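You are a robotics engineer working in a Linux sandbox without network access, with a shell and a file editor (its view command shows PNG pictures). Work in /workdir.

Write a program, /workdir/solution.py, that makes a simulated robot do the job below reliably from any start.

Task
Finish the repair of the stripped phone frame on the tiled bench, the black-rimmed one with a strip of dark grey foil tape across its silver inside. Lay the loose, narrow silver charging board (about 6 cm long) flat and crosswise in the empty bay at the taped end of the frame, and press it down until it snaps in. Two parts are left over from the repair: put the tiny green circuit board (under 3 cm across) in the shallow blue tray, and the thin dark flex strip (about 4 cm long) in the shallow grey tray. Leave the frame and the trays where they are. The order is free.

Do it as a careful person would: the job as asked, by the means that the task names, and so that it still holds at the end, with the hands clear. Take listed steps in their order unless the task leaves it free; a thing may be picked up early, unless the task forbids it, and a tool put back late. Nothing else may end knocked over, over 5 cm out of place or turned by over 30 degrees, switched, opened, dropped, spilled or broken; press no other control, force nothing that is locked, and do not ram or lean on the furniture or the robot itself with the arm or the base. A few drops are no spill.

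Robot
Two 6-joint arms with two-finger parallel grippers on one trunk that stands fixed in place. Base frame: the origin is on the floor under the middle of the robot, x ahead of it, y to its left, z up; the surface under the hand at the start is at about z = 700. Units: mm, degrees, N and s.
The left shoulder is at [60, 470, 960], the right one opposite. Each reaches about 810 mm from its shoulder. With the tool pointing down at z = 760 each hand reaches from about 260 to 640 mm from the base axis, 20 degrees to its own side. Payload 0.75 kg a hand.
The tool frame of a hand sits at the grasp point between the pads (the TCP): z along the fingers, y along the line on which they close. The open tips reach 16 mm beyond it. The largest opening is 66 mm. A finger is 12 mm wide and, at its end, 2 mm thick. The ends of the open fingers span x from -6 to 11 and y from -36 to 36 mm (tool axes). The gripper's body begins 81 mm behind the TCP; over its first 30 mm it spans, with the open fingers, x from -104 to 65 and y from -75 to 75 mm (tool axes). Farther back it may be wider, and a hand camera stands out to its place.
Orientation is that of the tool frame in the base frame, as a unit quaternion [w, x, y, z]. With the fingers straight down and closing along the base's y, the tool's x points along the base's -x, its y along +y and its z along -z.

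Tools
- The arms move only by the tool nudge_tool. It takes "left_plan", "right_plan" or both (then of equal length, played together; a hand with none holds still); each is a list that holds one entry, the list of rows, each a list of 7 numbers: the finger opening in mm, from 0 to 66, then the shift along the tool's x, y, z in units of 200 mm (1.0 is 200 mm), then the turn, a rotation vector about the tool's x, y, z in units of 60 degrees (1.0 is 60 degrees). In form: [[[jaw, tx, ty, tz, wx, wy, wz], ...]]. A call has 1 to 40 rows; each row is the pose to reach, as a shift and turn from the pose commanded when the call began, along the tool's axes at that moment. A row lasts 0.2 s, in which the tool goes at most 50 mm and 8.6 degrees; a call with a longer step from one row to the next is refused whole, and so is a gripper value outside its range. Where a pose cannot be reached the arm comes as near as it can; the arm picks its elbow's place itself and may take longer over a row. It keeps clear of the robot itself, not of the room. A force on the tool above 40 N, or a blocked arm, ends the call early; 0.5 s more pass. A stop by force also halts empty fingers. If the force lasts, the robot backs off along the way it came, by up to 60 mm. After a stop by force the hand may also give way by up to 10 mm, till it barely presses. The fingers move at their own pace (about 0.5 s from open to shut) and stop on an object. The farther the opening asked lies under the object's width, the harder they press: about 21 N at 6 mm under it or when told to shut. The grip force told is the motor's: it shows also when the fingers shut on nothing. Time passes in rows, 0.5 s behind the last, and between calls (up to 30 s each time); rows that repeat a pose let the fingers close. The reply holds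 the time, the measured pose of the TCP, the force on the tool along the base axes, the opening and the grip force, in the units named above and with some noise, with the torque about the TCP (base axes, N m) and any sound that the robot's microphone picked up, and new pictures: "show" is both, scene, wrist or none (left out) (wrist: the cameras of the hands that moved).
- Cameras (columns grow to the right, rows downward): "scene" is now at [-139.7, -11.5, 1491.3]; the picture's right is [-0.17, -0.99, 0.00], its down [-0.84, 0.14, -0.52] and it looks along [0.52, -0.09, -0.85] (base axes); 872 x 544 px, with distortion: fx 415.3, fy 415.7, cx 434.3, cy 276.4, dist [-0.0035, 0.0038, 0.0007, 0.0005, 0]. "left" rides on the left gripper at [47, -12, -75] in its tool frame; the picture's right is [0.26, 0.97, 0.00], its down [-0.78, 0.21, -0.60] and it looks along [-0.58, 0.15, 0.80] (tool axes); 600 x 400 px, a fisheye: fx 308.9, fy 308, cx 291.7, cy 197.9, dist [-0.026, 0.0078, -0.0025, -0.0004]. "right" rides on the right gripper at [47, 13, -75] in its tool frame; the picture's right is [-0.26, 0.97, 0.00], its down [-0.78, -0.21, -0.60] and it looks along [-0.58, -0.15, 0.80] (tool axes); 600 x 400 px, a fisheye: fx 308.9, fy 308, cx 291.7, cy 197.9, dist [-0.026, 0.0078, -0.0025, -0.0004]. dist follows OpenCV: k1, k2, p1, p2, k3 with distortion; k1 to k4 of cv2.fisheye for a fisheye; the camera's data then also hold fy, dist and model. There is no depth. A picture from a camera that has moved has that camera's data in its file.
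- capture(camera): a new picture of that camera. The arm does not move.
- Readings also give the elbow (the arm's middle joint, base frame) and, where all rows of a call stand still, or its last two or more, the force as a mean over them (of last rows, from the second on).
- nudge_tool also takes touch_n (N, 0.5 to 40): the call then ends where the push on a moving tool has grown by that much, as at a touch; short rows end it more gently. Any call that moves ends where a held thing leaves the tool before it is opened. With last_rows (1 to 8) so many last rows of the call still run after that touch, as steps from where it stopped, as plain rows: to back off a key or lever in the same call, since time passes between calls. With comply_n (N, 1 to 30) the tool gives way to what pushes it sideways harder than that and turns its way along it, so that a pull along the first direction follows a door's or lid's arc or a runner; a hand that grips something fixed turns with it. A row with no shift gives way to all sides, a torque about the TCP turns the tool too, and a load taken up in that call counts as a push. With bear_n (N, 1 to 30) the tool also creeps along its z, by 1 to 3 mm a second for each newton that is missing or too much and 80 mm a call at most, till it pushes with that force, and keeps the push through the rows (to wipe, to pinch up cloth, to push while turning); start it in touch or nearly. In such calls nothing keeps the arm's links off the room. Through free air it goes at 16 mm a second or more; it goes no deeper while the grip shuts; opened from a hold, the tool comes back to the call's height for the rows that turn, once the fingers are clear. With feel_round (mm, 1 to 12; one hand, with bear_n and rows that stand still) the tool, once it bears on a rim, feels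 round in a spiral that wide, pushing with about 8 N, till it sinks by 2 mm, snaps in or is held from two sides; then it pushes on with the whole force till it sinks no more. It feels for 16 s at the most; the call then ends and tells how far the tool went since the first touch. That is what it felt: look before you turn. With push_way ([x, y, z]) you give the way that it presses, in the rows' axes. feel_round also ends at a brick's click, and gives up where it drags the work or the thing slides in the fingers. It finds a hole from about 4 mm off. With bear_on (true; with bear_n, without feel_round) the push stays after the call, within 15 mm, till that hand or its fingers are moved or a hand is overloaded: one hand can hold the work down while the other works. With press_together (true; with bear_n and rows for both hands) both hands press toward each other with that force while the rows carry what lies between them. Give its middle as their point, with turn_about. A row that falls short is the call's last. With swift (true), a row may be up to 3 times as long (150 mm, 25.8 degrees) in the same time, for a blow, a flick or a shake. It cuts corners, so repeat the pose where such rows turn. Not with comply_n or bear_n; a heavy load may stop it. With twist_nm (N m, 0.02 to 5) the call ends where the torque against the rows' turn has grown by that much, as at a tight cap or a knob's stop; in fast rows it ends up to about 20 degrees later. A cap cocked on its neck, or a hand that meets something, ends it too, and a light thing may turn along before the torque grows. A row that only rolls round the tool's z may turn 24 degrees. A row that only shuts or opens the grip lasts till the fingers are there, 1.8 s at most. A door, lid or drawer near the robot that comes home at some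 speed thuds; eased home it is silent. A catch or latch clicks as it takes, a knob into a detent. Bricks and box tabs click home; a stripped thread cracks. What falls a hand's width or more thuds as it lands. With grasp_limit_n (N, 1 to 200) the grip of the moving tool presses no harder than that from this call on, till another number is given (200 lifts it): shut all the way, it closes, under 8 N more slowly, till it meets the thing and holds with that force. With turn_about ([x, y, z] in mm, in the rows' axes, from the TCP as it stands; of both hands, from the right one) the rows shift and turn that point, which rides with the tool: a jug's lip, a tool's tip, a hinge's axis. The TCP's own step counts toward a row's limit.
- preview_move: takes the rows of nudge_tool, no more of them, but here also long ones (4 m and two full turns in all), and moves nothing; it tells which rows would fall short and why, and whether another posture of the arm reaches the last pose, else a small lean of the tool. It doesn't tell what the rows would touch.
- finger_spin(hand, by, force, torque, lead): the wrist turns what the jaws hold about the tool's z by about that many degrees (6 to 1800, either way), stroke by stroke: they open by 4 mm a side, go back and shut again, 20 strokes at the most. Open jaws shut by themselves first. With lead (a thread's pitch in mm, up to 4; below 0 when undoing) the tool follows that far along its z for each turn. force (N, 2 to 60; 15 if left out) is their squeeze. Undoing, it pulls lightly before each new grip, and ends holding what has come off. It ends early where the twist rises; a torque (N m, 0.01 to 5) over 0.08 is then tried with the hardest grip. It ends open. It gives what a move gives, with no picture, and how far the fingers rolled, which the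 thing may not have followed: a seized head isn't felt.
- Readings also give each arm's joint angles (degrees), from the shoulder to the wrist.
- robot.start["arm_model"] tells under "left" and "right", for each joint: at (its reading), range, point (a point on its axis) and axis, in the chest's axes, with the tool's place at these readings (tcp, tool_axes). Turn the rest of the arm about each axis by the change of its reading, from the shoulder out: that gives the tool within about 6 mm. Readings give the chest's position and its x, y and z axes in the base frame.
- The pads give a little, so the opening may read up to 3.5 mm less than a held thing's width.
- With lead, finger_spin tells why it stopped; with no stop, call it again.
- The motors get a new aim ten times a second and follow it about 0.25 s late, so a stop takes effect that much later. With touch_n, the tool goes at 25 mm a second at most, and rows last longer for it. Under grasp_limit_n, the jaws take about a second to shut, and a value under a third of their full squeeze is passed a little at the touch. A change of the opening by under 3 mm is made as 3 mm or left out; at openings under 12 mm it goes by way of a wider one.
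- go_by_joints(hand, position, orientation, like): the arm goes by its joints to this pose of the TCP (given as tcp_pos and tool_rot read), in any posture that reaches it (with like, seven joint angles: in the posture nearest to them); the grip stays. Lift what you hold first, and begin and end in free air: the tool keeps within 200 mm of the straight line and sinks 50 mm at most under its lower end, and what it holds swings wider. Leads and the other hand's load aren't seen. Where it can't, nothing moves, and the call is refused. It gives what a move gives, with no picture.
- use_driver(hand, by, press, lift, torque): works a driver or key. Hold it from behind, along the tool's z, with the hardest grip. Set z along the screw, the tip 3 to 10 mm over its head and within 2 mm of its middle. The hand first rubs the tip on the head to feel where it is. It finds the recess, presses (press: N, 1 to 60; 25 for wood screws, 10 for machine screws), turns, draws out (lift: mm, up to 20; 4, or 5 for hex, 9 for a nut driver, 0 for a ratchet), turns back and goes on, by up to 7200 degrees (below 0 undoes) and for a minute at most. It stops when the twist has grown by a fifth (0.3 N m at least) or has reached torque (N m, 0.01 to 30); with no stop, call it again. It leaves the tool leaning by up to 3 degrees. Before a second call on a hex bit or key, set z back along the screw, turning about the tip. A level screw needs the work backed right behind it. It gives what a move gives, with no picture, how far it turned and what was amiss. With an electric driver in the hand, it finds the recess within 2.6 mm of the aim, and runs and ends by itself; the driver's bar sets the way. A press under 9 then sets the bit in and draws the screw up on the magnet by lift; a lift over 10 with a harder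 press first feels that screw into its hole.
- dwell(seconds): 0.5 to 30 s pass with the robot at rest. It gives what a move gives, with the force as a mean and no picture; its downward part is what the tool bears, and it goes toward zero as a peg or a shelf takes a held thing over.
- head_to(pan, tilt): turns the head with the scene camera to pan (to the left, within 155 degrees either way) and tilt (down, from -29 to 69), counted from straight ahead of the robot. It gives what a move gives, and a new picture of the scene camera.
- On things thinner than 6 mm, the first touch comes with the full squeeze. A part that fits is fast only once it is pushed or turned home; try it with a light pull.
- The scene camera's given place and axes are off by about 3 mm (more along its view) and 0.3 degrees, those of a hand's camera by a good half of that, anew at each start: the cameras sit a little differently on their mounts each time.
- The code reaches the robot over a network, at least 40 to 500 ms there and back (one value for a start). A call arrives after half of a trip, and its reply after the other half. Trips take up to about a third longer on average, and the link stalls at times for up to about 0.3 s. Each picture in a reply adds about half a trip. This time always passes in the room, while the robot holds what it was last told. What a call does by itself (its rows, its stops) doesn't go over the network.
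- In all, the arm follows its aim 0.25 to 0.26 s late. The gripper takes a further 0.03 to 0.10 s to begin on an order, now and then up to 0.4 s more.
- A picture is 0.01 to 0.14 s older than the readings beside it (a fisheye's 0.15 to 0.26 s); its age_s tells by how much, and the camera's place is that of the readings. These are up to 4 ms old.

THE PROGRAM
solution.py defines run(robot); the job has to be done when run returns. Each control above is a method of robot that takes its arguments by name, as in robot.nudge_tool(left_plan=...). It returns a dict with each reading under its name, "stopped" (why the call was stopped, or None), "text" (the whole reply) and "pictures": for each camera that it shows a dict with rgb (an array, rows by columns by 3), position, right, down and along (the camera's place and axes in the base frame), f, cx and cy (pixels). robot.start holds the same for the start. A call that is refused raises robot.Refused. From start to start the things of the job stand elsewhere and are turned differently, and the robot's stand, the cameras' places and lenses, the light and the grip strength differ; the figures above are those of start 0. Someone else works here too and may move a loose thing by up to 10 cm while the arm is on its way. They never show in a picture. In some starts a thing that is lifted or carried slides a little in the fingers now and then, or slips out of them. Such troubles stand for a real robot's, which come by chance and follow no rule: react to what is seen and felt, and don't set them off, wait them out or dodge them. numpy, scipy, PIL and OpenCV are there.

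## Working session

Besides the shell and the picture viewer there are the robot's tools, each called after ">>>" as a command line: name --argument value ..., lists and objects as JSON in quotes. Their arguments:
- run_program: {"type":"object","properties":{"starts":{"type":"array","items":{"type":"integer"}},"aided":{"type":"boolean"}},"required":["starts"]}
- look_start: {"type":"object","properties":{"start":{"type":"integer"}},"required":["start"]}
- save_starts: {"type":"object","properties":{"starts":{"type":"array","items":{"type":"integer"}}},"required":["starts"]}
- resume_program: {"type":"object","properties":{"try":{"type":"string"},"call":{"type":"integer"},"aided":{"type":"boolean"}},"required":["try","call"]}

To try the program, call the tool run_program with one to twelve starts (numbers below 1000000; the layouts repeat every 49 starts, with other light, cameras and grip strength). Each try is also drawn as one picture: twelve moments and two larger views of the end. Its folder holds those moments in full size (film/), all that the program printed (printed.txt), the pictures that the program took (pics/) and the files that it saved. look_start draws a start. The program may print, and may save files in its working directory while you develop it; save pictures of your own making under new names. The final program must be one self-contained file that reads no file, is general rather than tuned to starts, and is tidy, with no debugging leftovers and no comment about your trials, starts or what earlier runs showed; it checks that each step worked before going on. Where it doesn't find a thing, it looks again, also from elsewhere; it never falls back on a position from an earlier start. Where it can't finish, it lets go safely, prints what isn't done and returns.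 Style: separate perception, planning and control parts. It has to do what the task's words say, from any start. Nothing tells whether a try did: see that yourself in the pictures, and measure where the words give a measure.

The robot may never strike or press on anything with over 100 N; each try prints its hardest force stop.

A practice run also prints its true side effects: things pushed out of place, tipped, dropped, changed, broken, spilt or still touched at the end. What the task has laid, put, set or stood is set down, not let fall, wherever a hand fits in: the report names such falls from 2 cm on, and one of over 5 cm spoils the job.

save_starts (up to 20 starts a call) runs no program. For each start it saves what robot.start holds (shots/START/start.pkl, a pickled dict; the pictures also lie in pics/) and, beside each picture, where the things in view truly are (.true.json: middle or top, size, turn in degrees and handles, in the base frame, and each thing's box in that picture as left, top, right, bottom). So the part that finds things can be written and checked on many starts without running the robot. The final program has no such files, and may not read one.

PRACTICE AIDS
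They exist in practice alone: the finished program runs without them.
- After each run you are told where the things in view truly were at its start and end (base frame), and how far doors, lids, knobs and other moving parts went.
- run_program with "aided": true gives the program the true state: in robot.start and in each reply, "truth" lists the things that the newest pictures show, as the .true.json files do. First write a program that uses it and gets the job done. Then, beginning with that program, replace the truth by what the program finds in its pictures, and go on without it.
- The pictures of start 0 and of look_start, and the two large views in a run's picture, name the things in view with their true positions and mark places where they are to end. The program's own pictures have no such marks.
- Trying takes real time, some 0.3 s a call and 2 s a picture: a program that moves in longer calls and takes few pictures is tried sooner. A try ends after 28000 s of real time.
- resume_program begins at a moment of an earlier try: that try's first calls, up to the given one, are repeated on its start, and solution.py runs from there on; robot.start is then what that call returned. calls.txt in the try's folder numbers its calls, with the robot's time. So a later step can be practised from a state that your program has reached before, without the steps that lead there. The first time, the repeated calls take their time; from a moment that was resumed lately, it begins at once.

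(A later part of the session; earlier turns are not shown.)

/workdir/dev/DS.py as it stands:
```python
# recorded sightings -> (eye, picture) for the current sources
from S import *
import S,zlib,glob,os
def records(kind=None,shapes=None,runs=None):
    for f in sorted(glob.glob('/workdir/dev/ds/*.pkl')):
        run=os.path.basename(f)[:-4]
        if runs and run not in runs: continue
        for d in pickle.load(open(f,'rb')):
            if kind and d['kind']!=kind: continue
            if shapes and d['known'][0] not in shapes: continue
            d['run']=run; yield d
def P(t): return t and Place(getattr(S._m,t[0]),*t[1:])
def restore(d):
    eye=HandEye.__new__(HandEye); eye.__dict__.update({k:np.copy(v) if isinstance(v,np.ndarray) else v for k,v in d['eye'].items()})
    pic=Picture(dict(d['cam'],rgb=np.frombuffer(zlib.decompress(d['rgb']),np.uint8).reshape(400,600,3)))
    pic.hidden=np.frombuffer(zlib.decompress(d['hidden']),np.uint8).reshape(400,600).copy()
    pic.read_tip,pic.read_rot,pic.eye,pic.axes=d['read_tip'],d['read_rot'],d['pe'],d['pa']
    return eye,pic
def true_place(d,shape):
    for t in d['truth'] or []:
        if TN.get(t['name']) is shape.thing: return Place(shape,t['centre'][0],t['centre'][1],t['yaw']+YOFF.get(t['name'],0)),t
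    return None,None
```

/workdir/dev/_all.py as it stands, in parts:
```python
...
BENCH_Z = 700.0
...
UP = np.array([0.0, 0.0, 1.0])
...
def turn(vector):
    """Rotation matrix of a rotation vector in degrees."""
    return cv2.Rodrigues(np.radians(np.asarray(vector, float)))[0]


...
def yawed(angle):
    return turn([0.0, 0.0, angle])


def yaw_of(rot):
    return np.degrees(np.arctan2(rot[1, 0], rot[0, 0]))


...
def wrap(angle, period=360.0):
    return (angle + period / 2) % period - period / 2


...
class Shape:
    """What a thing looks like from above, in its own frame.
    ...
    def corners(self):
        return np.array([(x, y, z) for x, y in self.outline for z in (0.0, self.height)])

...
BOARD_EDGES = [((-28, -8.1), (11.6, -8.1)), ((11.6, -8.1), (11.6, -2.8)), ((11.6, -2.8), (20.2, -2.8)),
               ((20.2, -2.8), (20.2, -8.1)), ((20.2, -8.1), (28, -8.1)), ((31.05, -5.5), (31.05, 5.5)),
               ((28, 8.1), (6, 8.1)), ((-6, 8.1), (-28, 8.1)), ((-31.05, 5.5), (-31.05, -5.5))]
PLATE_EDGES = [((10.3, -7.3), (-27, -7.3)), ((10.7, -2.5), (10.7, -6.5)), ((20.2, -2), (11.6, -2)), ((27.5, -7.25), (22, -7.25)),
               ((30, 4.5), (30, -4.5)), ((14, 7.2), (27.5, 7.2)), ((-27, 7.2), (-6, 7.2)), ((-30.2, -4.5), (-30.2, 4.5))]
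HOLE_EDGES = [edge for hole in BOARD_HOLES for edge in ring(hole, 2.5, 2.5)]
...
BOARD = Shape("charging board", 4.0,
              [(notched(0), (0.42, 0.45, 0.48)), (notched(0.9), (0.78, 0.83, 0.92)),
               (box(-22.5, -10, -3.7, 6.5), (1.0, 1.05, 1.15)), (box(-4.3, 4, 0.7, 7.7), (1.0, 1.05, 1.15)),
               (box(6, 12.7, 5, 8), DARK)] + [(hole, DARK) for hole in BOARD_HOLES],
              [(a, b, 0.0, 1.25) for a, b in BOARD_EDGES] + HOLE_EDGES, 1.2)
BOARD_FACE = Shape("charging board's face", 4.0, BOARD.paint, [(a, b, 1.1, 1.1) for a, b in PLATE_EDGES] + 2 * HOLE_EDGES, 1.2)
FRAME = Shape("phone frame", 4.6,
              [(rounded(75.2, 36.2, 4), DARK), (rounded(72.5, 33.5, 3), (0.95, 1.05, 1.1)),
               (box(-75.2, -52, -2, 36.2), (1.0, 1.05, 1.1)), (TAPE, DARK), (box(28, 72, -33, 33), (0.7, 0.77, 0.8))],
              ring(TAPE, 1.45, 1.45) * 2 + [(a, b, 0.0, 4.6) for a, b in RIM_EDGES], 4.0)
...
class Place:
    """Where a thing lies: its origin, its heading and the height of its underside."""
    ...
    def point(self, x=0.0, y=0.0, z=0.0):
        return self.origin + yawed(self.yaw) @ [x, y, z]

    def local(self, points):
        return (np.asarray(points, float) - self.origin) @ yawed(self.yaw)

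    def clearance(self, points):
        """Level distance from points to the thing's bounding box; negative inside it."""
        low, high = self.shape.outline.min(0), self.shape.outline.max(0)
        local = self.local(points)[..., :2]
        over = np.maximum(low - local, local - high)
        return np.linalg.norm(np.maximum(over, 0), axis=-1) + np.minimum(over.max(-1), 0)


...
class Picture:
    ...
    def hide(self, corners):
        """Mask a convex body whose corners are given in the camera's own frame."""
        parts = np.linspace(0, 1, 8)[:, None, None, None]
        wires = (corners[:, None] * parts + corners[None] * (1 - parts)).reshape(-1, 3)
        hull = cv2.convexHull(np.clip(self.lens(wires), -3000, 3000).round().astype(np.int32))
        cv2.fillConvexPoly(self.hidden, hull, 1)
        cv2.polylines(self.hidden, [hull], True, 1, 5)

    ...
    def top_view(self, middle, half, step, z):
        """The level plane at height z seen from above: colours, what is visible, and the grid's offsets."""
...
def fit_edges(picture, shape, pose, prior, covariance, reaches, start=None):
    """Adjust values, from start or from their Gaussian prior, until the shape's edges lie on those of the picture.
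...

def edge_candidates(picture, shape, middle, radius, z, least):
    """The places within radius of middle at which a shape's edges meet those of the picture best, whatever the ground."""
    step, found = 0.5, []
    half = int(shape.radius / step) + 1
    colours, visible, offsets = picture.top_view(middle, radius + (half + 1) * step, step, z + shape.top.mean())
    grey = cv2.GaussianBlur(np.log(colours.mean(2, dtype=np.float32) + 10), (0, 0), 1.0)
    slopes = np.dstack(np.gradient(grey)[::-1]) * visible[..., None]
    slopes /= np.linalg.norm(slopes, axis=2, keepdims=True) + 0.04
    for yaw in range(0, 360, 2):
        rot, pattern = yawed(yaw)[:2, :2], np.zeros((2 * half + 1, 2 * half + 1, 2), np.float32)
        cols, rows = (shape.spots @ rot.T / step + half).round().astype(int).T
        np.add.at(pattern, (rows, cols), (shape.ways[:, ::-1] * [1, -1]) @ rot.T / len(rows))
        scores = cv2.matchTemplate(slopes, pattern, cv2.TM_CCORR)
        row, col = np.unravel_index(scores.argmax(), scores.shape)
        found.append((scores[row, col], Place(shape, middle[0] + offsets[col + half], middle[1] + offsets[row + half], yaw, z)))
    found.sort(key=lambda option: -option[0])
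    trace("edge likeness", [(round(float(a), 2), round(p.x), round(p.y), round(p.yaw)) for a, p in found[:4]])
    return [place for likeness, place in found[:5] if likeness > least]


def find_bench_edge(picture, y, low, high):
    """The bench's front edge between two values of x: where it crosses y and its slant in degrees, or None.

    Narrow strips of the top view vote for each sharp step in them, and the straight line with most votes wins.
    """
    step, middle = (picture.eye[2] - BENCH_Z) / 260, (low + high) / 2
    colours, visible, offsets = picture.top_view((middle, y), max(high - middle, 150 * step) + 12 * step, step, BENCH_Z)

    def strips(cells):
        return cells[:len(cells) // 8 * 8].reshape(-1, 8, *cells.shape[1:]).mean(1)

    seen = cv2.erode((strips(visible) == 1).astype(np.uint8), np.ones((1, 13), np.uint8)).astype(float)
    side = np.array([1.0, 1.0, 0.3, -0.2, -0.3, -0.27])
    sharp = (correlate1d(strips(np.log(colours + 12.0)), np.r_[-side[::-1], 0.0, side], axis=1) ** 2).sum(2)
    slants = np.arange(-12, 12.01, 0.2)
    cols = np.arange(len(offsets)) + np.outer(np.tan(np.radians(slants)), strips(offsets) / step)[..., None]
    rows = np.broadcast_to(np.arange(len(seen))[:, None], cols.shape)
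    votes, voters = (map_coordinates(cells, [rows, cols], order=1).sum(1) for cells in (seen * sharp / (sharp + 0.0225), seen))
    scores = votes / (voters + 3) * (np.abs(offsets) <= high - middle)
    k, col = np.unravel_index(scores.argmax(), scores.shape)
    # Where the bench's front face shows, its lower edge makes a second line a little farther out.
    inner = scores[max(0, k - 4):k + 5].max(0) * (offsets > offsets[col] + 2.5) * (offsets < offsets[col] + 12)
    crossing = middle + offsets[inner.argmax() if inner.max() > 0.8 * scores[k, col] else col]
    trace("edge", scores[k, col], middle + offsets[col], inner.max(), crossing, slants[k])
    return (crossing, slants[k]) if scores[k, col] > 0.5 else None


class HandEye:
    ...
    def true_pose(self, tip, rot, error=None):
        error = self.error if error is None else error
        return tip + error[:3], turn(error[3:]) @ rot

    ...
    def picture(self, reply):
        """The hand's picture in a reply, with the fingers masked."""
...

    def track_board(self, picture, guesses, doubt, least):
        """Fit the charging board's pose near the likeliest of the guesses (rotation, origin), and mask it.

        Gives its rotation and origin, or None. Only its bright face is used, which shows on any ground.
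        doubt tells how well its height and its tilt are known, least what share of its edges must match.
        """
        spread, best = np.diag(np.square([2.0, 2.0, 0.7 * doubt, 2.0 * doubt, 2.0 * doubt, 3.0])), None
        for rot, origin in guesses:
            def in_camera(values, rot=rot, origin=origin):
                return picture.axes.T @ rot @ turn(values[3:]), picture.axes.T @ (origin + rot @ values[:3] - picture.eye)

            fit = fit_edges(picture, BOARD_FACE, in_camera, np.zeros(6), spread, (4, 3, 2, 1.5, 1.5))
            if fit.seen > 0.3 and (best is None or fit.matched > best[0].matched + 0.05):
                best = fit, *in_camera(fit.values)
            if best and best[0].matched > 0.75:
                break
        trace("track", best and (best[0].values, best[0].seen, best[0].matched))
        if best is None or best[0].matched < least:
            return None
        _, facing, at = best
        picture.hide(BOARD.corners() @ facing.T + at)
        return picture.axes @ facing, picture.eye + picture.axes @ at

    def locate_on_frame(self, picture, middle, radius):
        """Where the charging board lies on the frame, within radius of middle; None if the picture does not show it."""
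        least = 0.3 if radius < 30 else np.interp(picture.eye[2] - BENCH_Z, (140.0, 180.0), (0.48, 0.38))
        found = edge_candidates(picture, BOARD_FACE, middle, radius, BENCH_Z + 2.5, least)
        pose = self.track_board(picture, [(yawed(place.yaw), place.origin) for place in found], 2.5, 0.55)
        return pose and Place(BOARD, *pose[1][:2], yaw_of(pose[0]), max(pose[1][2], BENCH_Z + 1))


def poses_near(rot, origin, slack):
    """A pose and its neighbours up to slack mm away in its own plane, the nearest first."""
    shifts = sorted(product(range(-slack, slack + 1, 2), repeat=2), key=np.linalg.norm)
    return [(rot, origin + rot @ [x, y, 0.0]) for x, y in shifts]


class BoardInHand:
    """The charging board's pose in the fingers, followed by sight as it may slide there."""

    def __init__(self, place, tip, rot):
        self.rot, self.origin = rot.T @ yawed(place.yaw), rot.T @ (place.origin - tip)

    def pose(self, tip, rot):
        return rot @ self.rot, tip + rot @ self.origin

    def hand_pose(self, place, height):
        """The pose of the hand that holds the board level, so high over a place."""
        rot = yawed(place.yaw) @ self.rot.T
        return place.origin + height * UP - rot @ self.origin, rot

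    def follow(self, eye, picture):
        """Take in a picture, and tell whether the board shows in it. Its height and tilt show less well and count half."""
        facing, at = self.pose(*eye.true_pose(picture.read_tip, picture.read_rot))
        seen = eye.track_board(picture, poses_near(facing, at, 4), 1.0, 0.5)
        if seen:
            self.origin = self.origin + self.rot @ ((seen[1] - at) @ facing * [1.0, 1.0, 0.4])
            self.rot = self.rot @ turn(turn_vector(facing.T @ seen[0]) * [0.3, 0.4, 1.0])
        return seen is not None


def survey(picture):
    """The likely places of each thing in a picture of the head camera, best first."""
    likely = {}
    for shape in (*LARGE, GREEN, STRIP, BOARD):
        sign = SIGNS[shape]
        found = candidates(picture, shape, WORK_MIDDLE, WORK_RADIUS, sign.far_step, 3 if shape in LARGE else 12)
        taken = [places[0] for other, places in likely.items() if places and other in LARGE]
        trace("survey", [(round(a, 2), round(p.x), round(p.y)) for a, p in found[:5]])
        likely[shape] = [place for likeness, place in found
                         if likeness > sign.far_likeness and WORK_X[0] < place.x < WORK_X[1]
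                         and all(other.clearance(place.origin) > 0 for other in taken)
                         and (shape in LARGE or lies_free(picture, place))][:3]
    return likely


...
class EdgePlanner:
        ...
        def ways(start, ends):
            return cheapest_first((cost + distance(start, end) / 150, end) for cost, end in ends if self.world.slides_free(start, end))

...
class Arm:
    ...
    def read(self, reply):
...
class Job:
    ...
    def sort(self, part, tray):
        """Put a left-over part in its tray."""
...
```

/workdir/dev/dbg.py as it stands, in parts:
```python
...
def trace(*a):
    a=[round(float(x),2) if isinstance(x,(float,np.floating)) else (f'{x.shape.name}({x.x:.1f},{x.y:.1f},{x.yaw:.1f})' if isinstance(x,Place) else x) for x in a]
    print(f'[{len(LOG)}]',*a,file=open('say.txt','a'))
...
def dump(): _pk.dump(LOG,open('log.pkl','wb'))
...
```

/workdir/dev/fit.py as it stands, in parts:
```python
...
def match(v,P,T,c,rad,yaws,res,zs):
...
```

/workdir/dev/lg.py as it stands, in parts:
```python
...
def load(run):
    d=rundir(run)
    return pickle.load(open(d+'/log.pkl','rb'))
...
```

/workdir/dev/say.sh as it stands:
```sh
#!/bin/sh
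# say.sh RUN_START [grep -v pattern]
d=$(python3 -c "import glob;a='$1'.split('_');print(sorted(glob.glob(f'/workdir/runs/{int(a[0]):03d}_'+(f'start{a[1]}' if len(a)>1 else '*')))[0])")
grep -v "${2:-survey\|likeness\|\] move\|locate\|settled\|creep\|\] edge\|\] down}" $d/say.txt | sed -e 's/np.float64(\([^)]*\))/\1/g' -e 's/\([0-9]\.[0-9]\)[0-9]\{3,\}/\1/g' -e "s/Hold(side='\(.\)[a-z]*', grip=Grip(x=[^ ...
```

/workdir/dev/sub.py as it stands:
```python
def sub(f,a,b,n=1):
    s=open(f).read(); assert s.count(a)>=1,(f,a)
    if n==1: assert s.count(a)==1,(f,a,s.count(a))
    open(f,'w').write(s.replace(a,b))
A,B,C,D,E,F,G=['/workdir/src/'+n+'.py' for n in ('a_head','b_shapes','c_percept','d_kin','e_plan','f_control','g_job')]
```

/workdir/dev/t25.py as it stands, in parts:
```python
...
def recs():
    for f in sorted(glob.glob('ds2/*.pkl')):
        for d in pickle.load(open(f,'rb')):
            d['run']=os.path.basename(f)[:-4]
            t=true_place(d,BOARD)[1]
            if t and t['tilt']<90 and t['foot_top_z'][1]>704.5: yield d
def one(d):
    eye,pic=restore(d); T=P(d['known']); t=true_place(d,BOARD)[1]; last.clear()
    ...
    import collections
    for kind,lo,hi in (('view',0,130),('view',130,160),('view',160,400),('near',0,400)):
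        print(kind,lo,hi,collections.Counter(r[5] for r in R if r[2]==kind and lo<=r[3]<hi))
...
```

```bash
cd /workdir/dev; python3 - <<'E'
import pickle
R=pickle.load(open('/tmp/t25.pkl','rb'))
for r in R:
    if r[5]!='ok': print(*r[:9])
E
```

```text
44_12 39 view 96 11 lost 0.47 None None
44_12 49 near 96 11 WRONG 0.5 [1.   0.61] [ 2.2  3.2 -3.8  4.1]
44_12 51 near 86 11 WRONG 0.47 [1.   0.61] [-0.2  3.9 -4.   4.4]
44_12 67 view 97 5 lost 0.52 [1.   0.46] None
44_12 87 near 85 5 WRONG 0.41 [0.82 0.78] [-0.5  3.7  2.1 -0.1]
44_12 108 view 103 16 lost 0.56 [1.   0.46] None
44_12 116 near 131 16 lost 0.66 [1.   0.44] None
44_12 120 near 102 16 lost 0.49 [0.81 0.5 ] None
44_12 161 view 99 22 lost 0.31 None None
44_12 163 view 137 22 lost 0.34 None None
44_12 165 view 180 22 lost 0.4 [1.   0.32] None
44_12 167 view 136 22 lost 0.36 None None
44_12 171 near 97 22 lost 0.33 [1.   0.42] None
44_12 173 near 89 22 lost 0.39 [0.87 0.5 ] None
44_12 222 view 97 8 lost 0.47 None None
44_12 224 view 136 8 lost 0.37 None None
44_12 228 view 138 8 lost 0.45 None None
44_17 59 view 137 15 lost 0.42 None None
44_17 75 view 122 24 lost 0.41 None None
44_17 85 near 118 24 lost 0.41 [1.   0.43] None
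44_25 31 view 120 17 lost 0.44 None None
44_25 91 view 138 10 WRONG 0.54 [1.   0.62] [-0.  -5.1 -1.6  2.1]
44_25 93 view 181 10 WRONG 0.48 [1.   0.74] [ 0.1 -3.7  0.6 -1.3]
44_25 120 view 133 0 WRONG 0.48 [1.   0.65] [-0.6  3.5 -0.3  1.8]
44_25 220 view 137 6 lost 0.42 None None
44_25 222 view 183 6 lost 0.36 None None
44_28 29 view 118 22 lost 0.37 None None
44_28 32 view 135 22 lost 0.45 None None
44_28 38 near 147 22 lost 0.41 [1.   0.46] None
44_28 61 view 138 4 lost 0.42 None None
44_28 87 view 133 0 lost 0.41 None None
44_28 89 view 180 0 lost 0.39 [1.   0.42] None
44_28 111 view 136 9 lost 0.33 None None
44_28 115 view 134 9 lost 0.33 None None
44_28 143 view 134 5 lost 0.41 None None
44_28 145 view 181 5 lost 0.43 [1.   0.39] None
44_28 147 view 138 5 lost 0.39 None None
44_28 190 view 117 8 lost 0.4 None None
44_28 192 view 135 8 lost 0.45 None None
44_28 196 view 138 8 lost 0.44 None None
44_3 26 view 132 4 lost 0.48 [1.   0.51] None
44_3 34 near 119 4 WRONG 0.69 [1.   0.83] [ 0.9  4.2  1.  -0. ]
44_3 177 view 137 12 lost 0.4 None None
44_3 200 view 133 0 lost 0.52 [1.   0.51] None
44_9 35 view 135 9 WRONG 0.57 [1.   0.59] [ 5.9 -1.  -2.6 -3. ]
44_9 37 view 183 9 WRONG 0.5 [1.   0.57] [   1.    -8.2   -0.6 -179.7]
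44_9 39 view 138 9 lost 0.39 None None
44_9 91 view 136 7 lost 0.54 [1.   0.54] None
44_9 107 view 117 5 WRONG 0.56 [1.   0.61] [ 1.1 -4.1  0.2  0.7]
44_9 117 near 112 5 WRONG 0.53 [1.   0.65] [ 1.1 -4.1  0.1  0.7]
44_9 119 near 101 5 WRONG 0.53 [0.89 0.83] [ 0.9 -4.  -0.   0.8]
44_9 136 view 139 4 lost 0.45 None None
```

```bash
cd /workdir/dev; cat > t26.py <<'E'
# experiment: tilt-aware board search
from DS import *
import time,multiprocessing as mp,collections
cv2.setNumThreads(1)
m=S._m
BOTH=Shape("b",4.0,BOARD.paint,[(a,b,0.0,1.25) for a,b in BOARD_EDGES]+[(a,b,1.1,1.1) for a,b in PLATE_EDGES]+2*HOLE_EDGES,1.2)
def cands(picture,shape,middle,radius,z,rolls,step=0.5,dy=2):
    found=[]
    half=int(shape.radius/step)+3
    colours,visible,offsets=picture.top_view(middle,radius+(half+1)*step,step,z+1.2)
    grey=cv2.GaussianBlur(np.log(colours.mean(2,dtype=np.float32)+10),(0,0),1.0)
    slopes=np.dstack(np.gradient(grey)[::-1])*visible[...,None]
    slopes/=np.linalg.norm(slopes,axis=2,keepdims=True)+0.04
    slant=(middle[:2]-picture.eye[:2])/(picture.eye[2]-z)
    for yaw,roll in product(range(0,360,dy),rolls):
        rot=yawed(yaw)@turn([roll,0,0]); flat=rot[:2,:2]+np.outer(slant,rot[2,:2])
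        pattern=np.zeros((2*half+1,2*half+1,2),np.float32)
        cols,rows=(shape.spots@flat.T/step+half).round().astype(int).T
        np.add.at(pattern,(rows,cols),(shape.ways[:,::-1]*[1,-1])@yawed(yaw)[:2,:2].T/len(rows))
        scores=cv2.matchTemplate(slopes,pattern,cv2.TM_CCORR)
        row,col=np.unravel_index(scores.argmax(),scores.shape)
        found.append((float(scores[row,col]),rot,np.array([middle[0]+offsets[col+half],middle[1]+offsets[row+half],z]),roll))
    found.sort(key=lambda o:-o[0]); return found
def fit(picture,shape,rot,origin,doubt,reaches=(4,3,2,1.5,1.5)):
    spread=np.diag(np.square([2.0,2.0,0.7*doubt,2.0*doubt,2.0*doubt,3.0]))
    def in_camera(values): return picture.axes.T@rot@turn(values[3:]),picture.axes.T@(origin+rot@values[:3]-picture.eye)
    f=fit_edges(picture,shape,in_camera,np.zeros(6),spread,reaches)
    return f,rot@turn(f.values[3:]),origin+rot@f.values[:3]
def recs():
    for f in sorted(glob.glob('ds2/*.pkl')):
        for d in pickle.load(open(f,'rb')):
            d['run']=os.path.basename(f)[:-4]
            t=true_place(d,BOARD)[1]
            if t and t['tilt']<90 and t['foot_top_z'][1]>704.5 and (d['kind']=='view' or t['tilt']>10): yield d
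    k=0
    for d in records('locate',['FRAME']):
        T,t=true_place(d,BOARD); fr=true_place(d,FRAME)[0]
        if d['pe'][2]<900 and fr and (not T or fr.clearance(T.origin)>30):
            d['kind']='absent'; yield d
def one(d):
    eye,pic=restore(d); T=P(d['known']); t=true_place(d,BOARD)[1]
    rng=np.random.default_rng(d['call']); rad=12 if d['kind']=='near' else 40
    mid=T.origin+np.r_[rng.uniform(-1,1,2)*rad*0.4,0]
    if d['kind']=='absent': mid=T.point(-50,rng.uniform(-30,30))
    out={}
    for name,shape in (('face',BOARD_FACE),('both',BOTH)):
        C=cands(pic,shape,mid,rad,BENCH_Z+3,(0,-20,20))
        out[name]=[]
        for like,rot,origin,roll in C[:8]:
            f,r2,o2=fit(pic,BOTH,rot,origin,3.0)
            g,r3,o3=fit(pic,BOARD_FACE,r2,o2,1.0,(2,1.5))
            e=np.r_[T.local(o2+r2@[0,4,1.3])-[0,4,1.3],wrap(yaw_of(r2)-T.yaw)]
            out[name].append((like,roll,f.seen,f.matched,g.matched,np.degrees(np.arccos(r2[2,2])),*e))
        out[name]=np.array(out[name])
    return d['run'],d['call'],d['kind'],round(pic.eye[2]-700),t and t['tilt'],out
if __name__=='__main__':
    D=list(recs()); print(collections.Counter(d['kind'] for d in D),flush=True)
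    with mp.Pool(2) as p: R=p.map(one,D,1)
    pickle.dump(R,open('/tmp/t26.pkl','wb'))
E
time timeout 570 python3 t26.py
```

```text
Counter({'view': 120, 'near': 36, 'absent': 6})
real	7m39.203s
user	15m8.294s
sys	0m0.657s
```

```bash
cd /workdir/dev; python3 - <<'E'
import pickle,numpy as np
np.set_printoptions(precision=2,suppress=True,linewidth=200)
R=pickle.load(open('/tmp/t26.pkl','rb'))
good=lambda r: np.hypot(r[6],r[7])<5 and abs(r[9])<8
for name in ('face','both'):
  for sel,f in (('first',lambda A:0),('bestfit',lambda A:A[:,3].argmax()),('sum',lambda A:(A[:,3]+A[:,0]).argmax()),('roll0',lambda A:np.where(A[:,1]==0,A[:,3],0).argmax())):
    P=[r[5][name][f(r[5][name])] for r in R if r[2]!='absent']
    ok=np.array([good(p) for p in P]); P=np.array(P)
    print(name,sel,ok.sum(),len(ok),'like ok pct',np.percentile(P[ok,0],[0,5,20,50]),'match',np.percentile(P[ok,3],[0,5,20,50]),'bad like/match',P[~ok][:,[0,3]].T.round(2).tolist())
  print('absent',[(r[3],r[5][name][:,0].max().round(2),r[5][name][:,3].max().round(2)) for r in R if r[2]=='absent'])
  # wrong candidates anywhere
  W=np.array([p for r in R if r[2]!='absent' for p in r[5][name] if not good(p)]); print('wrong n',len(W),np.percentile(W[:,3],[50,90,99,100]))
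name='both'
P=np.array([[r[4],*r[5][name][r[5][name][:,3].argmax()]] for r in R if r[2]!='absent'])
ok=np.array([good(p[1:]) for p in P]); print('tilt err',np.percentile((P[ok,6]-P[ok,0]),[5,25,50,75,95]),'z err',np.percentile(P[ok,9],[5,25,50,75,95]), 'xy',np.percentile(np.hypot(P[ok,7],P[ok,8]),[50,75,95]))
E
```

```text
face first 151 156 like ok pct [0.39 0.44 0.48 0.54] match [0.32 0.41 0.47 0.57] bad like/match [[0.44, 0.44, 0.46, 0.44, 0.47], [0.29, 0.25, 0.37, 0.25, 0.27]]
face bestfit 156 156 like ok pct [0.34 0.36 0.41 0.48] match [0.32 0.44 0.5  0.6 ] bad like/match [[], []]
face sum 156 156 like ok pct [0.34 0.42 0.47 0.54] match [0.32 0.42 0.49 0.59] bad like/match [[], []]
face roll0 149 156 like ok pct [0.33 0.36 0.4  0.48] match [0.24 0.41 0.49 0.6 ] bad like/match [[0.37, 0.37, 0.4, 0.38, 0.46, 0.43, 0.48], [0.23, 0.21, 0.26, 0.32, 0.37, 0.25, 0.32]]
absent [(181, np.float64(0.43), np.float64(0.33)), (182, np.float64(0.39), np.float64(0.33)), (183, np.float64(0.39), np.float64(0.33)), (182, np.float64(0.43), np.float64(0.35)), (181, np.float64(0.39), np.float64(0.35)), (181, np.float64(0.37), np.float64(0.29))]
wrong n 227 [0.28 0.42 0.53 0.6 ]
both first 117 156 like ok pct [0.18 0.22 0.27 0.34] match [0.21 0.36 0.46 0.59] bad like/match [[0.28, 0.25, 0.29, 0.21, 0.18, 0.3, 0.26, 0.28, 0.21, 0.21, 0.23, 0.18, 0.19, 0.34, 0.26, 0.24, 0.29, 0.19, 0.19, 0.18, 0.25, 0.31, 0.25, 0.28, 0.3, 0.28, 0.28, 0.29, 0.28, 0.28, 0.25, 0.26, 0.23, 0.24, 0.25, 0.24, 0.28, 0.23, 0.24], [0.35, 0.23, 0.47, 0.19, 0.23, 0.34, 0.21, 0.27, 0.17, 0.18, 0.17, 0.23, 0.25, 0.42, 0.21, 0.29, 0.34, 0.23, 0.24, 0.17, 0.32, 0.27, 0.25, 0.32, 0.43, 0.45, 0.29, 0.32, 0.41, 0.35, 0.4, 0.23, 0.19, 0.23, 0.22, 0.17, 0.18, 0.36, 0.25]]
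both bestfit 138 156 like ok pct [0.16 0.19 0.23 0.27] match [0.32 0.41 0.49 0.61] bad like/match [[0.25, 0.29, 0.16, 0.21, 0.25, 0.21, 0.19, 0.16, 0.18, 0.17, 0.21, 0.25, 0.22, 0.24, 0.26, 0.2, 0.2, 0.26], [0.41, 0.47, 0.3, 0.38, 0.45, 0.25, 0.27, 0.32, 0.28, 0.35, 0.37, 0.42, 0.4, 0.53, 0.42, 0.27, 0.3, 0.35]]
both sum 138 156 like ok pct [0.16 0.19 0.23 0.32] match [0.32 0.41 0.48 0.6 ] bad like/match [[0.27, 0.29, 0.16, 0.3, 0.25, 0.21, 0.19, 0.16, 0.18, 0.17, 0.21, 0.25, 0.28, 0.24, 0.26, 0.2, 0.2, 0.26], [0.4, 0.47, 0.3, 0.34, 0.45, 0.25, 0.27, 0.32, 0.28, 0.35, 0.37, 0.42, 0.35, 0.53, 0.42, 0.27, 0.3, 0.35]]
both roll0 123 156 like ok pct [0.16 0.19 0.22 0.27] match [0.29 0.39 0.47 0.61] bad like/match [[0.27, 0.21, 0.22, 0.26, 0.18, 0.32, 0.3, 0.3, 0.29, 0.25, 0.17, 0.19, 0.18, 0.19, 0.24, 0.29, 0.17, 0.18, 0.21, 0.25, 0.22, 0.26, 0.25, 0.23, 0.24, 0.23, 0.23, 0.19, 0.19, 0.23, 0.2, 0.24, 0.3], [0.4, 0.3, 0.26, 0.45, 0.19, 0.29, 0.43, 0.23, 0.32, 0.45, 0.2, 0.27, 0.23, 0.25, 0.31, 0.41, 0.35, 0.19, 0.37, 0.42, 0.36, 0.42, 0.4, 0.32, 0.26, 0.19, 0.14, 0.31, 0.34, 0.22, 0.3, 0.19, 0.28]]
absent [(181, np.float64(0.29), np.float64(0.31)), (182, np.float64(0.28), np.float64(0.34)), (183, np.float64(0.27), np.float64(0.32)), (182, np.float64(0.28), np.float64(0.33)), (181, np.float64(0.29), np.float64(0.35)), (181, np.float64(0.25), np.float64(0.29))]
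wrong n 600 [0.3  0.44 0.55 0.62]
tilt err [-6.85 -1.73  0.22  1.41  4.08] z err [-2.9  -1.11 -0.14  0.84  1.97] xy [0.75 1.16 2.75]
```

```bash
cd /workdir/dev; ./say.sh 43_20 | awk -F'[][]' '$2>=0 && $2<=75' | cut -c1-150 | grep -v "lower\|\] press " | head -40; echo; ./say.sh 43_24 | awk -F'[][]' '$2>=0 && $2<=150' | grep -v "lower\|\] press \|pinch" | cut -c1-150
```

```text
[6] inspect [ 78.21 104.99 -1.5 ] -62.31
[6] PLAN 7.62 False l g90.0 w8.2, flip=0.0, lean=-20) charging board(424.6,-34.0,422.3)
[9] saw charging board(370.4,78.9,0.6) err(0.4,-1.1,1)
[11] saw charging board(370.1,78.8,0.6) err(0.1,-1.2,1)
[13] saw charging board(369.8,79.1,0.6) err(-0.2,-0.9,1)
[19] saw charging board(369.7,79.1,0.5) err(-0.3,-0.9,1)
[21] pinch 702.16
[23] pinch 701.65
[25] grip 8.0 12.6 T(370.0,81.0,704.0,y0,t18)
[26] grip 8.0 12.4 T(369.0,81.0,715.0,y0,t18)
[27] track (array([-1.31, -0.52, -0.33, -1.74, -2.7 , -0.19]), 0.7, 0.7)
[31] grip 8.0 13.0 T(425.0,-35.0,730.0,y62,t17)
[31] track (array([-0.13, -0. , -0.03, -1.46, -2.01, 0.09]), 0.7, 0.6)
[31] saw phone frame(482.4,-67.3,331.6) err(0.4,-0.3,1)
[31] over bay [ 1.33 3.27 22.5 ] 0.34 T -2.9 0.4 z[726.0, 735.0] yaw1.0 tilt17 []
[33] grip 8.0 12.4 T(428.0,-38.0,720.0,y62,t19)
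[33] track (array([-0.03, -0.02, 0.02, -1.64, -1.8 , 0.01]), 0.7, 0.7)
[33] saw phone frame(482.1,-67.2,331.9) err(0.1,-0.2,1)
[33] over bay [ 0.3 -1.56 12.74] -0.18 T 1.2 -0.8 z[715.0, 725.0] yaw1.0 tilt19 []
[43] grip 8.0 12.5 T(426.0,-37.0,712.0,y62,t18)
[43] track (array([ 0.06, -0. , -0.05, -1.5 , -0.86, 0.02]), 0.7, 0.7)
[43] saw phone frame(482.1,-67.0,331.9) err(0.1,-0.0,1)
[43] over bay [0.54 1.13 4.15] -0.31 T -1.0 -0.9 z[707.0, 717.0] yaw1.0 tilt18 []
[53] pressed [ 1.39 -1.56 0.34 -0.24 0.24 -0.28] [ 3.5 -4.9 0.3] T 0.3 -1.3 z[702.0, 713.0] yaw1.0 tilt18 []
[56] saw phone frame(480.4,-66.3,332.0) err(-0.6,-0.3,0)
[56] track (array([ 0.58, -0.18, 1.8 , 5.61, 1.39, -0.29]), 1.0, 0.7)
[56] saw charging board(424.9,-37.3,61.8) err(-0.1,-0.3,-0)
[56] inspect [-0.31 0.12 2.8 ] -0.26
[58] saw phone frame(480.2,-66.3,332.0) err(-0.8,-0.3,-0)
[69] on end l g90.0 w0.0, flip=0.0, lean=-25) 0.0 26.0 -0.12 3.11 [-6.04 13.31 5.72] T -0.6 -0.7 z[701.0, 710.0] yaw0.0 tilt5 []
[71] SOUND ['heard: snap']
[72] pressed end 0.41 [-0.09 0.52] [-0.1 1.8 2.1] T 0.3 -0.2 z[702.0, 706.0] yaw-2.0 tilt0 []
[74] saw phone frame(479.4,-65.6,331.9) err(-0.6,-0.6,-0)
[74] track (array([-0.12, 0.05, 0.02, 0.83, 0.29, 0.15]), 0.5, 0.7)
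[74] saw charging board(424.3,-35.8,60.1) err(-0.7,0.2,0)
[74] inspect [0.34 0.09 1.02] -1.71
[74] inspect [0.34 0.09 1.02] -1.71

[6] inspect [180.61 -85.8 -1.5 ] -129.56
[8] PLAN 13.76 True l g90.0 w8.2, flip=0.0, lean=5) charging board(366.6,0.0,180.0)
[11] saw charging board(421.3,70.4,0.3) err(1.3,-9.6,0)
[14] saw charging board(420.0,71.3,0.2) err(-0.0,-8.7,0)
[16] saw charging board(419.5,71.5,0.1) err(-0.5,-8.5,0)
[22] grip 7.4 10.0 T(420.0,83.0,702.0,y-1,t0)
[23] STOPPED stopped in row 4 (left hand): the held thing left the tool; the commanded pose is now the measured one
[24] TROUBLE Trouble('the left arm was stopped: stopped in row 4 (left hand): the held thing left the tool; the commanded pose is now the measured one
[33] found charging board(420.3,79.8,-0.6) ['err(1.3,-3.2,-1)', 'err(0.3,-0.2,-1)']
[33] inspect [176.14 -87.67 -1.5 ] -130.14
[33] PLAN 15.39 True l g90.0 w8.2, flip=0.0, lean=5) charging board(366.6,0.0,180.0)
[35] saw charging board(421.3,74.9,0.7) err(2.3,-8.1,1)
[38] saw charging board(419.4,75.1,0.6) err(0.4,-7.9,1)
[40] saw charging board(419.0,75.1,0.5) err(0.0,-7.9,0)
[46] grip 7.8 13.3 T(421.0,86.0,702.0,y0,t0)
[47] grip 7.8 14.2 T(420.0,86.0,714.0,y0,t0)
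[51] grip 7.8 13.8 T(368.0,11.0,716.0,y-180,t3)
[52] set down [ 1.89 -2.1 0.49] [ 4.02 -6.35 6.26] T(370.0,8.0,702.0,y-180,t0)
[55] PLAN 9.72 False r g90.0 w8.2, flip=0.0, lean=-30) charging board(464.9,-111.9,129.6)
[60] saw charging board(373.1,7.6,178.3) err(2.1,-1.4,-2)
[63] saw charging board(374.7,7.2,178.4) err(3.7,-1.8,-2)
[65] saw charging board(375.4,7.4,178.4) err(4.4,-1.6,-2)
[70] saw charging board(375.3,7.3,178.3) err(4.3,-1.7,-2)
[76] grip 8.2 10.6 T(372.0,8.0,706.0,y-179,t29)
[77] grip 8.2 10.8 T(374.0,8.0,719.0,y-180,t29)
[78] track (array([-0.07, 0.01, -0.79, -0.03, 2.66, -0.36]), 0.6, 0.5)
[82] grip 7.8 10.1 T(461.0,-105.0,735.0,y132,t31)
[82] track (array([ 0.16, 0.27, 0.66, -1.42, 0.67, 0.26]), 0.6, 0.5)
[82] saw phone frame(526.1,-84.0,35.5) err(6.1,-9.0,-3)
[82] over bay [12.08 2.02 28.39] 5.26 T -2.5 12.7 z[728.0, 742.0] yaw4.0 tilt31 [('near', -0.0)]
[86] grip 7.8 10.5 T(473.0,-114.0,719.0,y126,t29)
[86] track (array([-0.5 , 0. , 0.67, -0.19, -2.17, 0.43]), 0.6, 0.6)
[86] saw phone frame(526.4,-84.1,35.4) err(6.4,-9.1,-3)
[86] over bay [-0.59 -1.79 12.74] 0.25 T 1.5 -1.8 z[712.0, 726.0] yaw-2.0 tilt29 []
[95] grip 7.8 10.5 T(472.0,-115.0,712.0,y126,t30)
[95] track (array([ 0.37, -0.06, -0.04, -0.92, 2.64, -0.69]), 0.6, 0.6)
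[95] saw phone frame(526.5,-84.4,35.3) err(6.5,-9.4,-3)
[95] over bay [-2.59 -0.2 5.12] -0.48 T 0.0 -2.0 z[704.0, 719.0] yaw-2.0 tilt30 []
[98] grip 7.8 10.5 T(472.0,-114.0,719.0,y127,t29)
[98] track (array([-0.2 , -0.06, -0.34, -0.43, 0.99, 0.29]), 0.6, 0.5)
[98] saw phone frame(525.8,-83.7,35.5) err(5.8,-8.7,-2)
[98] over bay [-2.15 -0.9 12.09] 0.19 T 0.7 -1.2 z[711.0, 726.0] yaw-1.0 tilt29 []
[110] grip 7.8 10.7 T(470.0,-114.0,713.0,y126,t29)
[110] track (array([-0.17, 0.14, 0.68, -0.56, -2.4 , 0.42]), 0.6, 0.5)
[110] saw phone frame(526.0,-83.9,35.6) err(6.0,-8.9,-2)
[110] over bay [1.1 0.6 6.1] 0.34 T -0.9 0.1 z[705.0, 720.0] yaw-2.0 tilt29 []
[121] pressed [-0.5 1.29 -0.62 -1.01 0.62 -0.49] [1.5 4.8 0.3] T -0.7 -1.4 z[701.0, 713.0] yaw-1.0 tilt30 []
[124] saw phone frame(527.4,-84.4,36.1) err(6.4,-8.4,-2)
[124] track (array([-0.47, 0.09, 1.84, -3.58, 2.52, 0.12]), 1.0, 0.7)
[124] saw charging board(477.4,-121.7,124.0) err(4.4,-6.7,-2)
[124] inspect [-0.63 -0.12 2.84] -2.06
[124] TROUBLE Trouble("a pose is out of the arm's reach")
[127] track (array([-0.43, 0.18, 2.25, -6.41, 3.95, 0.82]), 1.0, 0.8)
[129] track (array([ 0.07, 0.79, 1.94, -7.94, 2.21, -0.41]), 1.0, 0.7)
[129] found charging board(472.5,-117.4,125.4) ['err(101.5,-126.4,-55)', 'err(-0.5,-2.4,-1)']
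[129] inspect [-0.46 -0.1 2.94] -2.04
[131] saw phone frame(522.4,-79.2,37.4) err(1.4,-3.2,-1)
[144] on end r g90.0 w0.0, flip=180.0, lean=5) -49.0 0.0 0.13 1.83 [4.44 2.94 5.56] T 1.3 -0.4 z[701.0, 708.0] yaw-1.0 tilt3 [('far ', 0.2)]
[146] SOUND ['heard: snap']
[147] pressed end -0.06 [-1.25 -0.22] [-1. 0.3 3. ] T 0.5 0.2 z[701.0, 706.0] yaw-1.0 tilt3 [('far ', 0.1)]
```

```bash
cd /workdir/dev; for s in 28 25 17 12 3 9; do echo == $s; grep "locate 0 phone\|DROPPED" ../runs/044_start$s/say.txt | awk '/DROPPED/{printf "| "; next} {for(i=1;i<=NF;i++) if($i=="matched") printf "%s ", $(i+1)*100}'; echo; done
```

```text
== 28
88 83 87 79 | 81 90 82 86 80 74 83 81 | 84 78 77 94 85 85 84 | 90 91 93 86 82 84 75 | 80 84 74 78 94 82 89 82 | 94 93 90 83 87 95 95 93 78 88 84 | 
== 25
83 76 74 76 | 79 78 81 81 75 71 66 75 83 82 82 86 83 | 84 83 80 84 80 75 61 82 | 79 78 80 72 70 78 75 77 82 89 83 77 79 82 96 84 83 91 | 
== 17
87 84 85 85 | 90 85 96 89 91 90 92 | 90 88 82 79 88 86 86 | 81 81 85 83 86 85 83 | 83 84 86 83 86 85 
== 12
78 80 76 75 | 84 81 81 80 72 81 87 96 | 84 74 66 78 70 75 75 84 83 83 | 79 78 84 73 80 80 92 | 68 74 82 83 91 85 70 66 91 87 98 81 85 99 | 
== 3
74 72 81 70 | 78 75 78 77 78 72 72 82 | 75 78 73 72 88 84 81 82 | 76 77 82 77 | 75 73 78 70 74 74 75 72 76 87 82 83 80 | 88 87 89 91 77 72 73 75 | 
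== 9
82 83 79 80 | 84 83 82 71 77 78 77 86 | 76 79 78 84 81 81 87 | 80 81 64 69 83 84 82 | 80 74 77 81 86 89 75 | 93 84 91 81 74 73 75 65 | 76 70 71 91 88 79 76 | 
```

```bash
cd /workdir/dev; rm -rf ../src_v3; cp -r ../src ../src_v3; python3 - <<'E'
from sub import *
sub(B,'''BOARD_FACE = Shape("charging board's face", 4.0, BOARD.paint, [(a, b, 1.1, 1.1) for a, b in PLATE_EDGES] + 2 * HOLE_EDGES, 1.2)
''','''FACE_EDGES = [(a, b, 1.1, 1.1) for a, b in PLATE_EDGES] + 2 * HOLE_EDGES
BOARD_FACE = Shape("charging board's face", 4.0, BOARD.paint, FACE_EDGES, 1.2)
BOARD_RIM = Shape("charging board's face and sides", 4.0, BOARD.paint, FACE_EDGES + [(a, b, 0.0, 1.25) for a, b in BOARD_EDGES], 1.2)
''')
s=open(C).read()
a=s.index('def edge_candidates'); b=s.index('def find_bench_edge')
s=s[:a]+'''def edge_candidates(picture, shape, middle, radius):
    """The poses (rotation, origin) within radius of middle in which a shape's edges best meet those of the picture.

    The ground may be any, and the shape may lean sideways.
    """
    step, found = 0.5, []
    half = int(shape.radius / step) + 3
    colours, visible, offsets = picture.top_view(middle, radius + (half + 1) * step, step, middle[2] + shape.top.mean())
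    grey = cv2.GaussianBlur(np.log(colours.mean(2, dtype=np.float32) + 10), (0, 0), 1.0)
    slopes = np.dstack(np.gradient(grey)[::-1]) * visible[..., None]
    slopes /= np.linalg.norm(slopes, axis=2, keepdims=True) + 0.04
    slant = (middle - picture.eye)[:2] / (picture.eye - middle)[2]
    for yaw, roll in product(range(0, 360, 2), (0, -20, 20)):
        rot, pattern = yawed(yaw) @ rolled(roll), np.zeros((2 * half + 1, 2 * half + 1, 2), np.float32)
        spots = shape.spots @ (rot[:2, :2] + np.outer(slant, rot[2, :2])).T
        cols, rows = (spots / step + half).round().astype(int).T
        np.add.at(pattern, (rows, cols), (shape.ways[:, ::-1] * [1, -1]) @ yawed(yaw)[:2, :2].T / len(rows))
        scores = cv2.matchTemplate(slopes, pattern, cv2.TM_CCORR)
        row, col = np.unravel_index(scores.argmax(), scores.shape)
        found.append((scores[row, col], rot, middle + [offsets[col + half], offsets[row + half], 0.0]))
    found.sort(key=lambda option: -option[0])
    trace("edge likeness", [(round(float(a), 2), round(p[0]), round(p[1]), round(yaw_of(r))) for a, r, p in found[:4]])
    return [(rot, origin) for _, rot, origin in found[:8]]


'''+s[b:]
a=s.index('    def track_board'); b=s.index('def survey')
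s=s[:a]+'''    def locate_on_frame(self, picture, middle, radius):
        """Where the charging board lies on the frame or leans on it, within radius of middle; None if it does not show."""
        guesses = edge_candidates(picture, BOARD_FACE, np.r_[middle[:2], BENCH_Z + 2.5], radius)
        pose = track_board(picture, BOARD_FACE, guesses, 2.5, 0.7) or track_board(picture, BOARD_RIM, guesses, 3.0, 0.42)
        return pose and Place(BOARD, *pose[1][:2], yaw_of(pose[0]), max(pose[1][2], BENCH_Z + 1))


def track_board(picture, shape, guesses, doubt, least):
    """Fit the charging board's pose near the likeliest of the guesses (rotation, origin), and mask it.

    Gives its rotation and origin, or None. shape holds the edges to go by, doubt tells how well
    its height and its tilt are known, and least what share of those edges must match.
    """
    spread, best = np.diag(np.square([2.0, 2.0, 0.7 * doubt, 2.0 * doubt, 2.0 * doubt, 3.0])), None
    for rot, origin in guesses:
        def in_camera(values, rot=rot, origin=origin):
            return picture.axes.T @ rot @ turn(values[3:]), picture.axes.T @ (origin + rot @ values[:3] - picture.eye)

        fit = fit_edges(picture, shape, in_camera, np.zeros(6), spread, (4, 3, 2, 1.5, 1.5))
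        if fit.seen > 0.3 and (best is None or fit.matched > best[0].matched + 0.05):
            best = fit, *in_camera(fit.values)
        if best and best[0].matched > 0.75:
            break
    trace("track", best and (best[0].values, best[0].seen, best[0].matched))
    if best is None or best[0].matched < least:
        return None
    _, facing, at = best
    picture.hide(BOARD.corners() @ facing.T + at)
    return picture.axes @ facing, picture.eye + picture.axes @ at


class BoardInHand:
    """The charging board's pose in the fingers, followed by sight as it may slide there.

    It may also hang rolled about its length. That is left so, for it falls flat when it is let go.
    """

    def __init__(self, place, tip, rot):
        self.rot, self.origin, self.roll = rot.T @ yawed(place.yaw), rot.T @ (place.origin - tip), 0.0

    def pose(self, tip, rot):
        return rot @ self.rot, tip + rot @ self.origin

    def hand_pose(self, place, height):
        """The pose of the hand that holds the board's lower edge level, so high over a place."""
        rot, hang = yawed(place.yaw) @ self.rot.T, np.abs(BOARD.outline @ rolled(self.roll)[2, :2]).max()
        return place.origin + (height + hang) * UP - rot @ self.origin, rot

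    def follow(self, eye, picture):
        """Take in a picture, and tell whether the board shows in it. Its height and slope show less well and count less."""
        facing, at = self.pose(*eye.true_pose(picture.read_tip, picture.read_rot))
        shifts = sorted(product(range(-4, 5, 2), range(-4, 5, 2), (0,)), key=np.linalg.norm)
        guesses = [(facing @ rolled(roll), at + facing @ shift) for shift in shifts for roll in (self.roll, 0, -12, 12, -24, 24)]
        seen = track_board(picture, BOARD_FACE, guesses, 1.0, 0.5)
        if seen:
            yaw, slope, self.roll = Rotation.from_matrix(facing.T @ seen[0]).as_euler("ZYX", degrees=True)
            self.origin = self.origin + self.rot @ ((seen[1] - at) @ facing * [1.0, 1.0, 0.4])
            self.rot = self.rot @ turn([0.0, 0.4 * slope, yaw])
            trace("roll", self.roll)
        return seen is not None


'''+s[b:]
open(C,'w').write(s)
sub(A,'''def yaw_of(rot):''','''def rolled(angle):
    return turn([angle, 0.0, 0.0])


def yaw_of(rot):''')
E
python3 - <<'E'
s=open('/workdir/dev/t25.py').read()
s=s.replace("            if t and t['tilt']<90 and t['foot_top_z'][1]>704.5: yield d\n","""            if t and t['tilt']<90 and t['foot_top_z'][1]>704.5 and (d['kind']=='view' or d['call']%3==0): yield d
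            if t and d['kind']=='view' and d['call']%2==0:
                fr=true_place(d,FRAME)[0]; T=true_place(d,BOARD)[0]
                ends=sorted((fr.point(x) for x in (-50,50)),key=lambda p:-np.linalg.norm(p-T.origin))
                yield dict(d,kind='absent',off=ends[0]-T.origin)
""")
s=s.replace("    t0=time","    if d['kind']=='absent': mid=T.origin+d['off']; rad=35\n    t0=time")
s=s.replace("('near',0,400))","('near',0,400),('absent',0,400))").replace("            if r[5]!='ok': print(*r[:9])","            if r[5]!=('lost' if r[2]=='absent' else 'ok'): print(*r[:9])\n        print('absent matched',np.percentile([r[7][1] for r in R if r[2]=='absent' and r[7] is not None],[50,90,100]))")
open('/workdir/dev/t25.py','w').write(s)
E
time timeout 570 python3 t25.py v
```

```text
view 0 130 Counter({'ok': 28, 'WRONG': 1, 'lost': 1})
view 130 160 Counter({'ok': 54, 'lost': 5, 'WRONG': 1})
view 160 400 Counter({'ok': 26, 'lost': 3, 'WRONG': 1})
near 0 400 Counter({'ok': 41, 'WRONG': 3, 'lost': 2})
absent 0 400 Counter({'lost': 32, 'WRONG': 25})
err mean [ 0.11 -0.24  0.02  0.06] sd [0.72 0.71 1.05 1.02] time 2.6143497757847536
44_12 45 view 136 11 lost 0.48 [1.   0.39] None
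44_12 51 near 86 11 lost 0.47 [1.   0.34] None
44_12 57 near 83 11 WRONG 0.47 [0.85 0.42] [ 3.   3.8 -4.   3.5]
44_12 87 near 85 5 WRONG 0.41 [0.82 0.78] [-0.5  3.7  2.1 -0.1]
44_12 114 absent 139 16 WRONG 0.56 [1.   0.43] [ 12.4 124.4   2.3  -4.8]
44_12 224 absent 136 8 WRONG 0.41 [1.   0.52] [  60.1 -115.4    0.5 -137.4]
44_12 226 absent 180 8 WRONG 0.41 [0.92 0.47] [  79.2 -126.5    1.4   40.6]
44_17 104 absent 139 0 WRONG 0.43 [1.   0.45] [  39.4  -61.3   -2.2 -165.1]
44_17 122 absent 121 174 WRONG 0.37 [0.75 0.47] [-126.9    4.3    3.1  103.3]
44_17 124 absent 138 174 WRONG 0.41 [1.   0.45] [-126.2   -2.3    2.9  103.6]
44_17 128 absent 138 174 WRONG 0.28 [0.39 0.72] [-127.    -1.5    2.   101.6]
44_25 35 view 179 17 lost 0.57 [1.   0.39] None
44_25 93 view 181 10 WRONG 0.48 [1.   0.74] [ 0.1 -3.7  0.6 -1.3]
44_25 120 view 133 0 WRONG 0.51 [1.   0.56] [-0.6  3.6 -0.3  1.7]
44_25 120 absent 133 0 WRONG 0.42 [0.86 0.54] [-85.6 -49.3  -1.5  96.3]
44_25 126 absent 145 0 WRONG 0.37 [0.71 0.5 ] [-114.7  -25.4   -2.1   98.6]
44_25 220 absent 137 6 WRONG 0.19 [0.31 0.72] [ 93.8 -51.6  -0.4 -36.7]
44_28 32 absent 135 22 WRONG 0.49 [1.   0.53] [  25.3 -120.2    2.3 -154.7]
44_28 34 absent 181 22 WRONG 0.43 [1.   0.44] [  31.5 -144.5    0.3 -153. ]
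44_28 192 absent 135 8 WRONG 0.5 [1.   0.45] [ -25.2 -127.4    2.8 -178.5]
44_28 196 absent 138 8 WRONG 0.33 [0.51 0.75] [ -25.4 -128.     2.3  179.4]
44_3 84 absent 134 0 WRONG 0.34 [0.43 0.75] [93.1 33.   2.9 85.4]
44_3 86 absent 181 0 WRONG 0.31 [0.48 0.7 ] [94.5 32.6  2.9 82.1]
44_3 110 absent 138 8 WRONG 0.37 [0.89 0.43] [ 74.5  21.4  -0.9 -94.2]
44_3 114 absent 138 8 WRONG 0.43 [1.   0.44] [91.1 19.  -3.2 85.8]
44_3 198 absent 120 0 WRONG 0.29 [0.41 0.75] [  90.4   12.9   -2.8 -165.9]
44_3 200 absent 133 0 WRONG 0.36 [0.64 0.52] [ 92.5  40.3  -0.7 -74.7]
44_3 202 absent 181 0 WRONG 0.38 [0.94 0.43] [ 94.8  40.1  -3.9 -71.4]
44_3 204 absent 137 0 WRONG 0.48 [0.94 0.5 ] [ 93.5  36.6  -1.3 -73.7]
44_9 35 view 135 9 lost 0.58 [1.   0.36] None
44_9 37 view 183 9 lost 0.51 [1.   0.34] None
44_9 91 view 136 7 lost 0.54 [1.   0.38] None
44_9 107 view 117 5 WRONG 0.56 [1.   0.56] [ 1.1 -4.1  0.5  0.8]
44_9 117 near 112 5 WRONG 0.54 [1.   0.55] [ 1.1 -4.1  0.4  0.7]
44_9 130 view 117 4 lost 0.71 [1.   0.41] None
44_9 136 view 139 4 lost 0.47 [1.   0.33] None
44_9 141 near 114 4 lost 0.73 [1.  0.4] None
44_9 160 view 138 9 lost 0.6 [1.   0.38] None
44_9 162 view 182 9 lost 0.57 [1.   0.36] None
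44_9 180 absent 118 3 WRONG 0.49 [1.   0.43] [-35.5 110.    4.3  34. ]
44_9 182 absent 138 3 WRONG 0.39 [1.   0.48] [-26.2 113.1  -0.   35.9]
44_9 184 absent 183 3 WRONG 0.37 [0.89 0.44] [ -42.3  124.1    3.8 -141.1]
absent matched [0.42 0.65 0.75]
real	4m56.698s
user	9m45.717s
sys	0m1.617s
```

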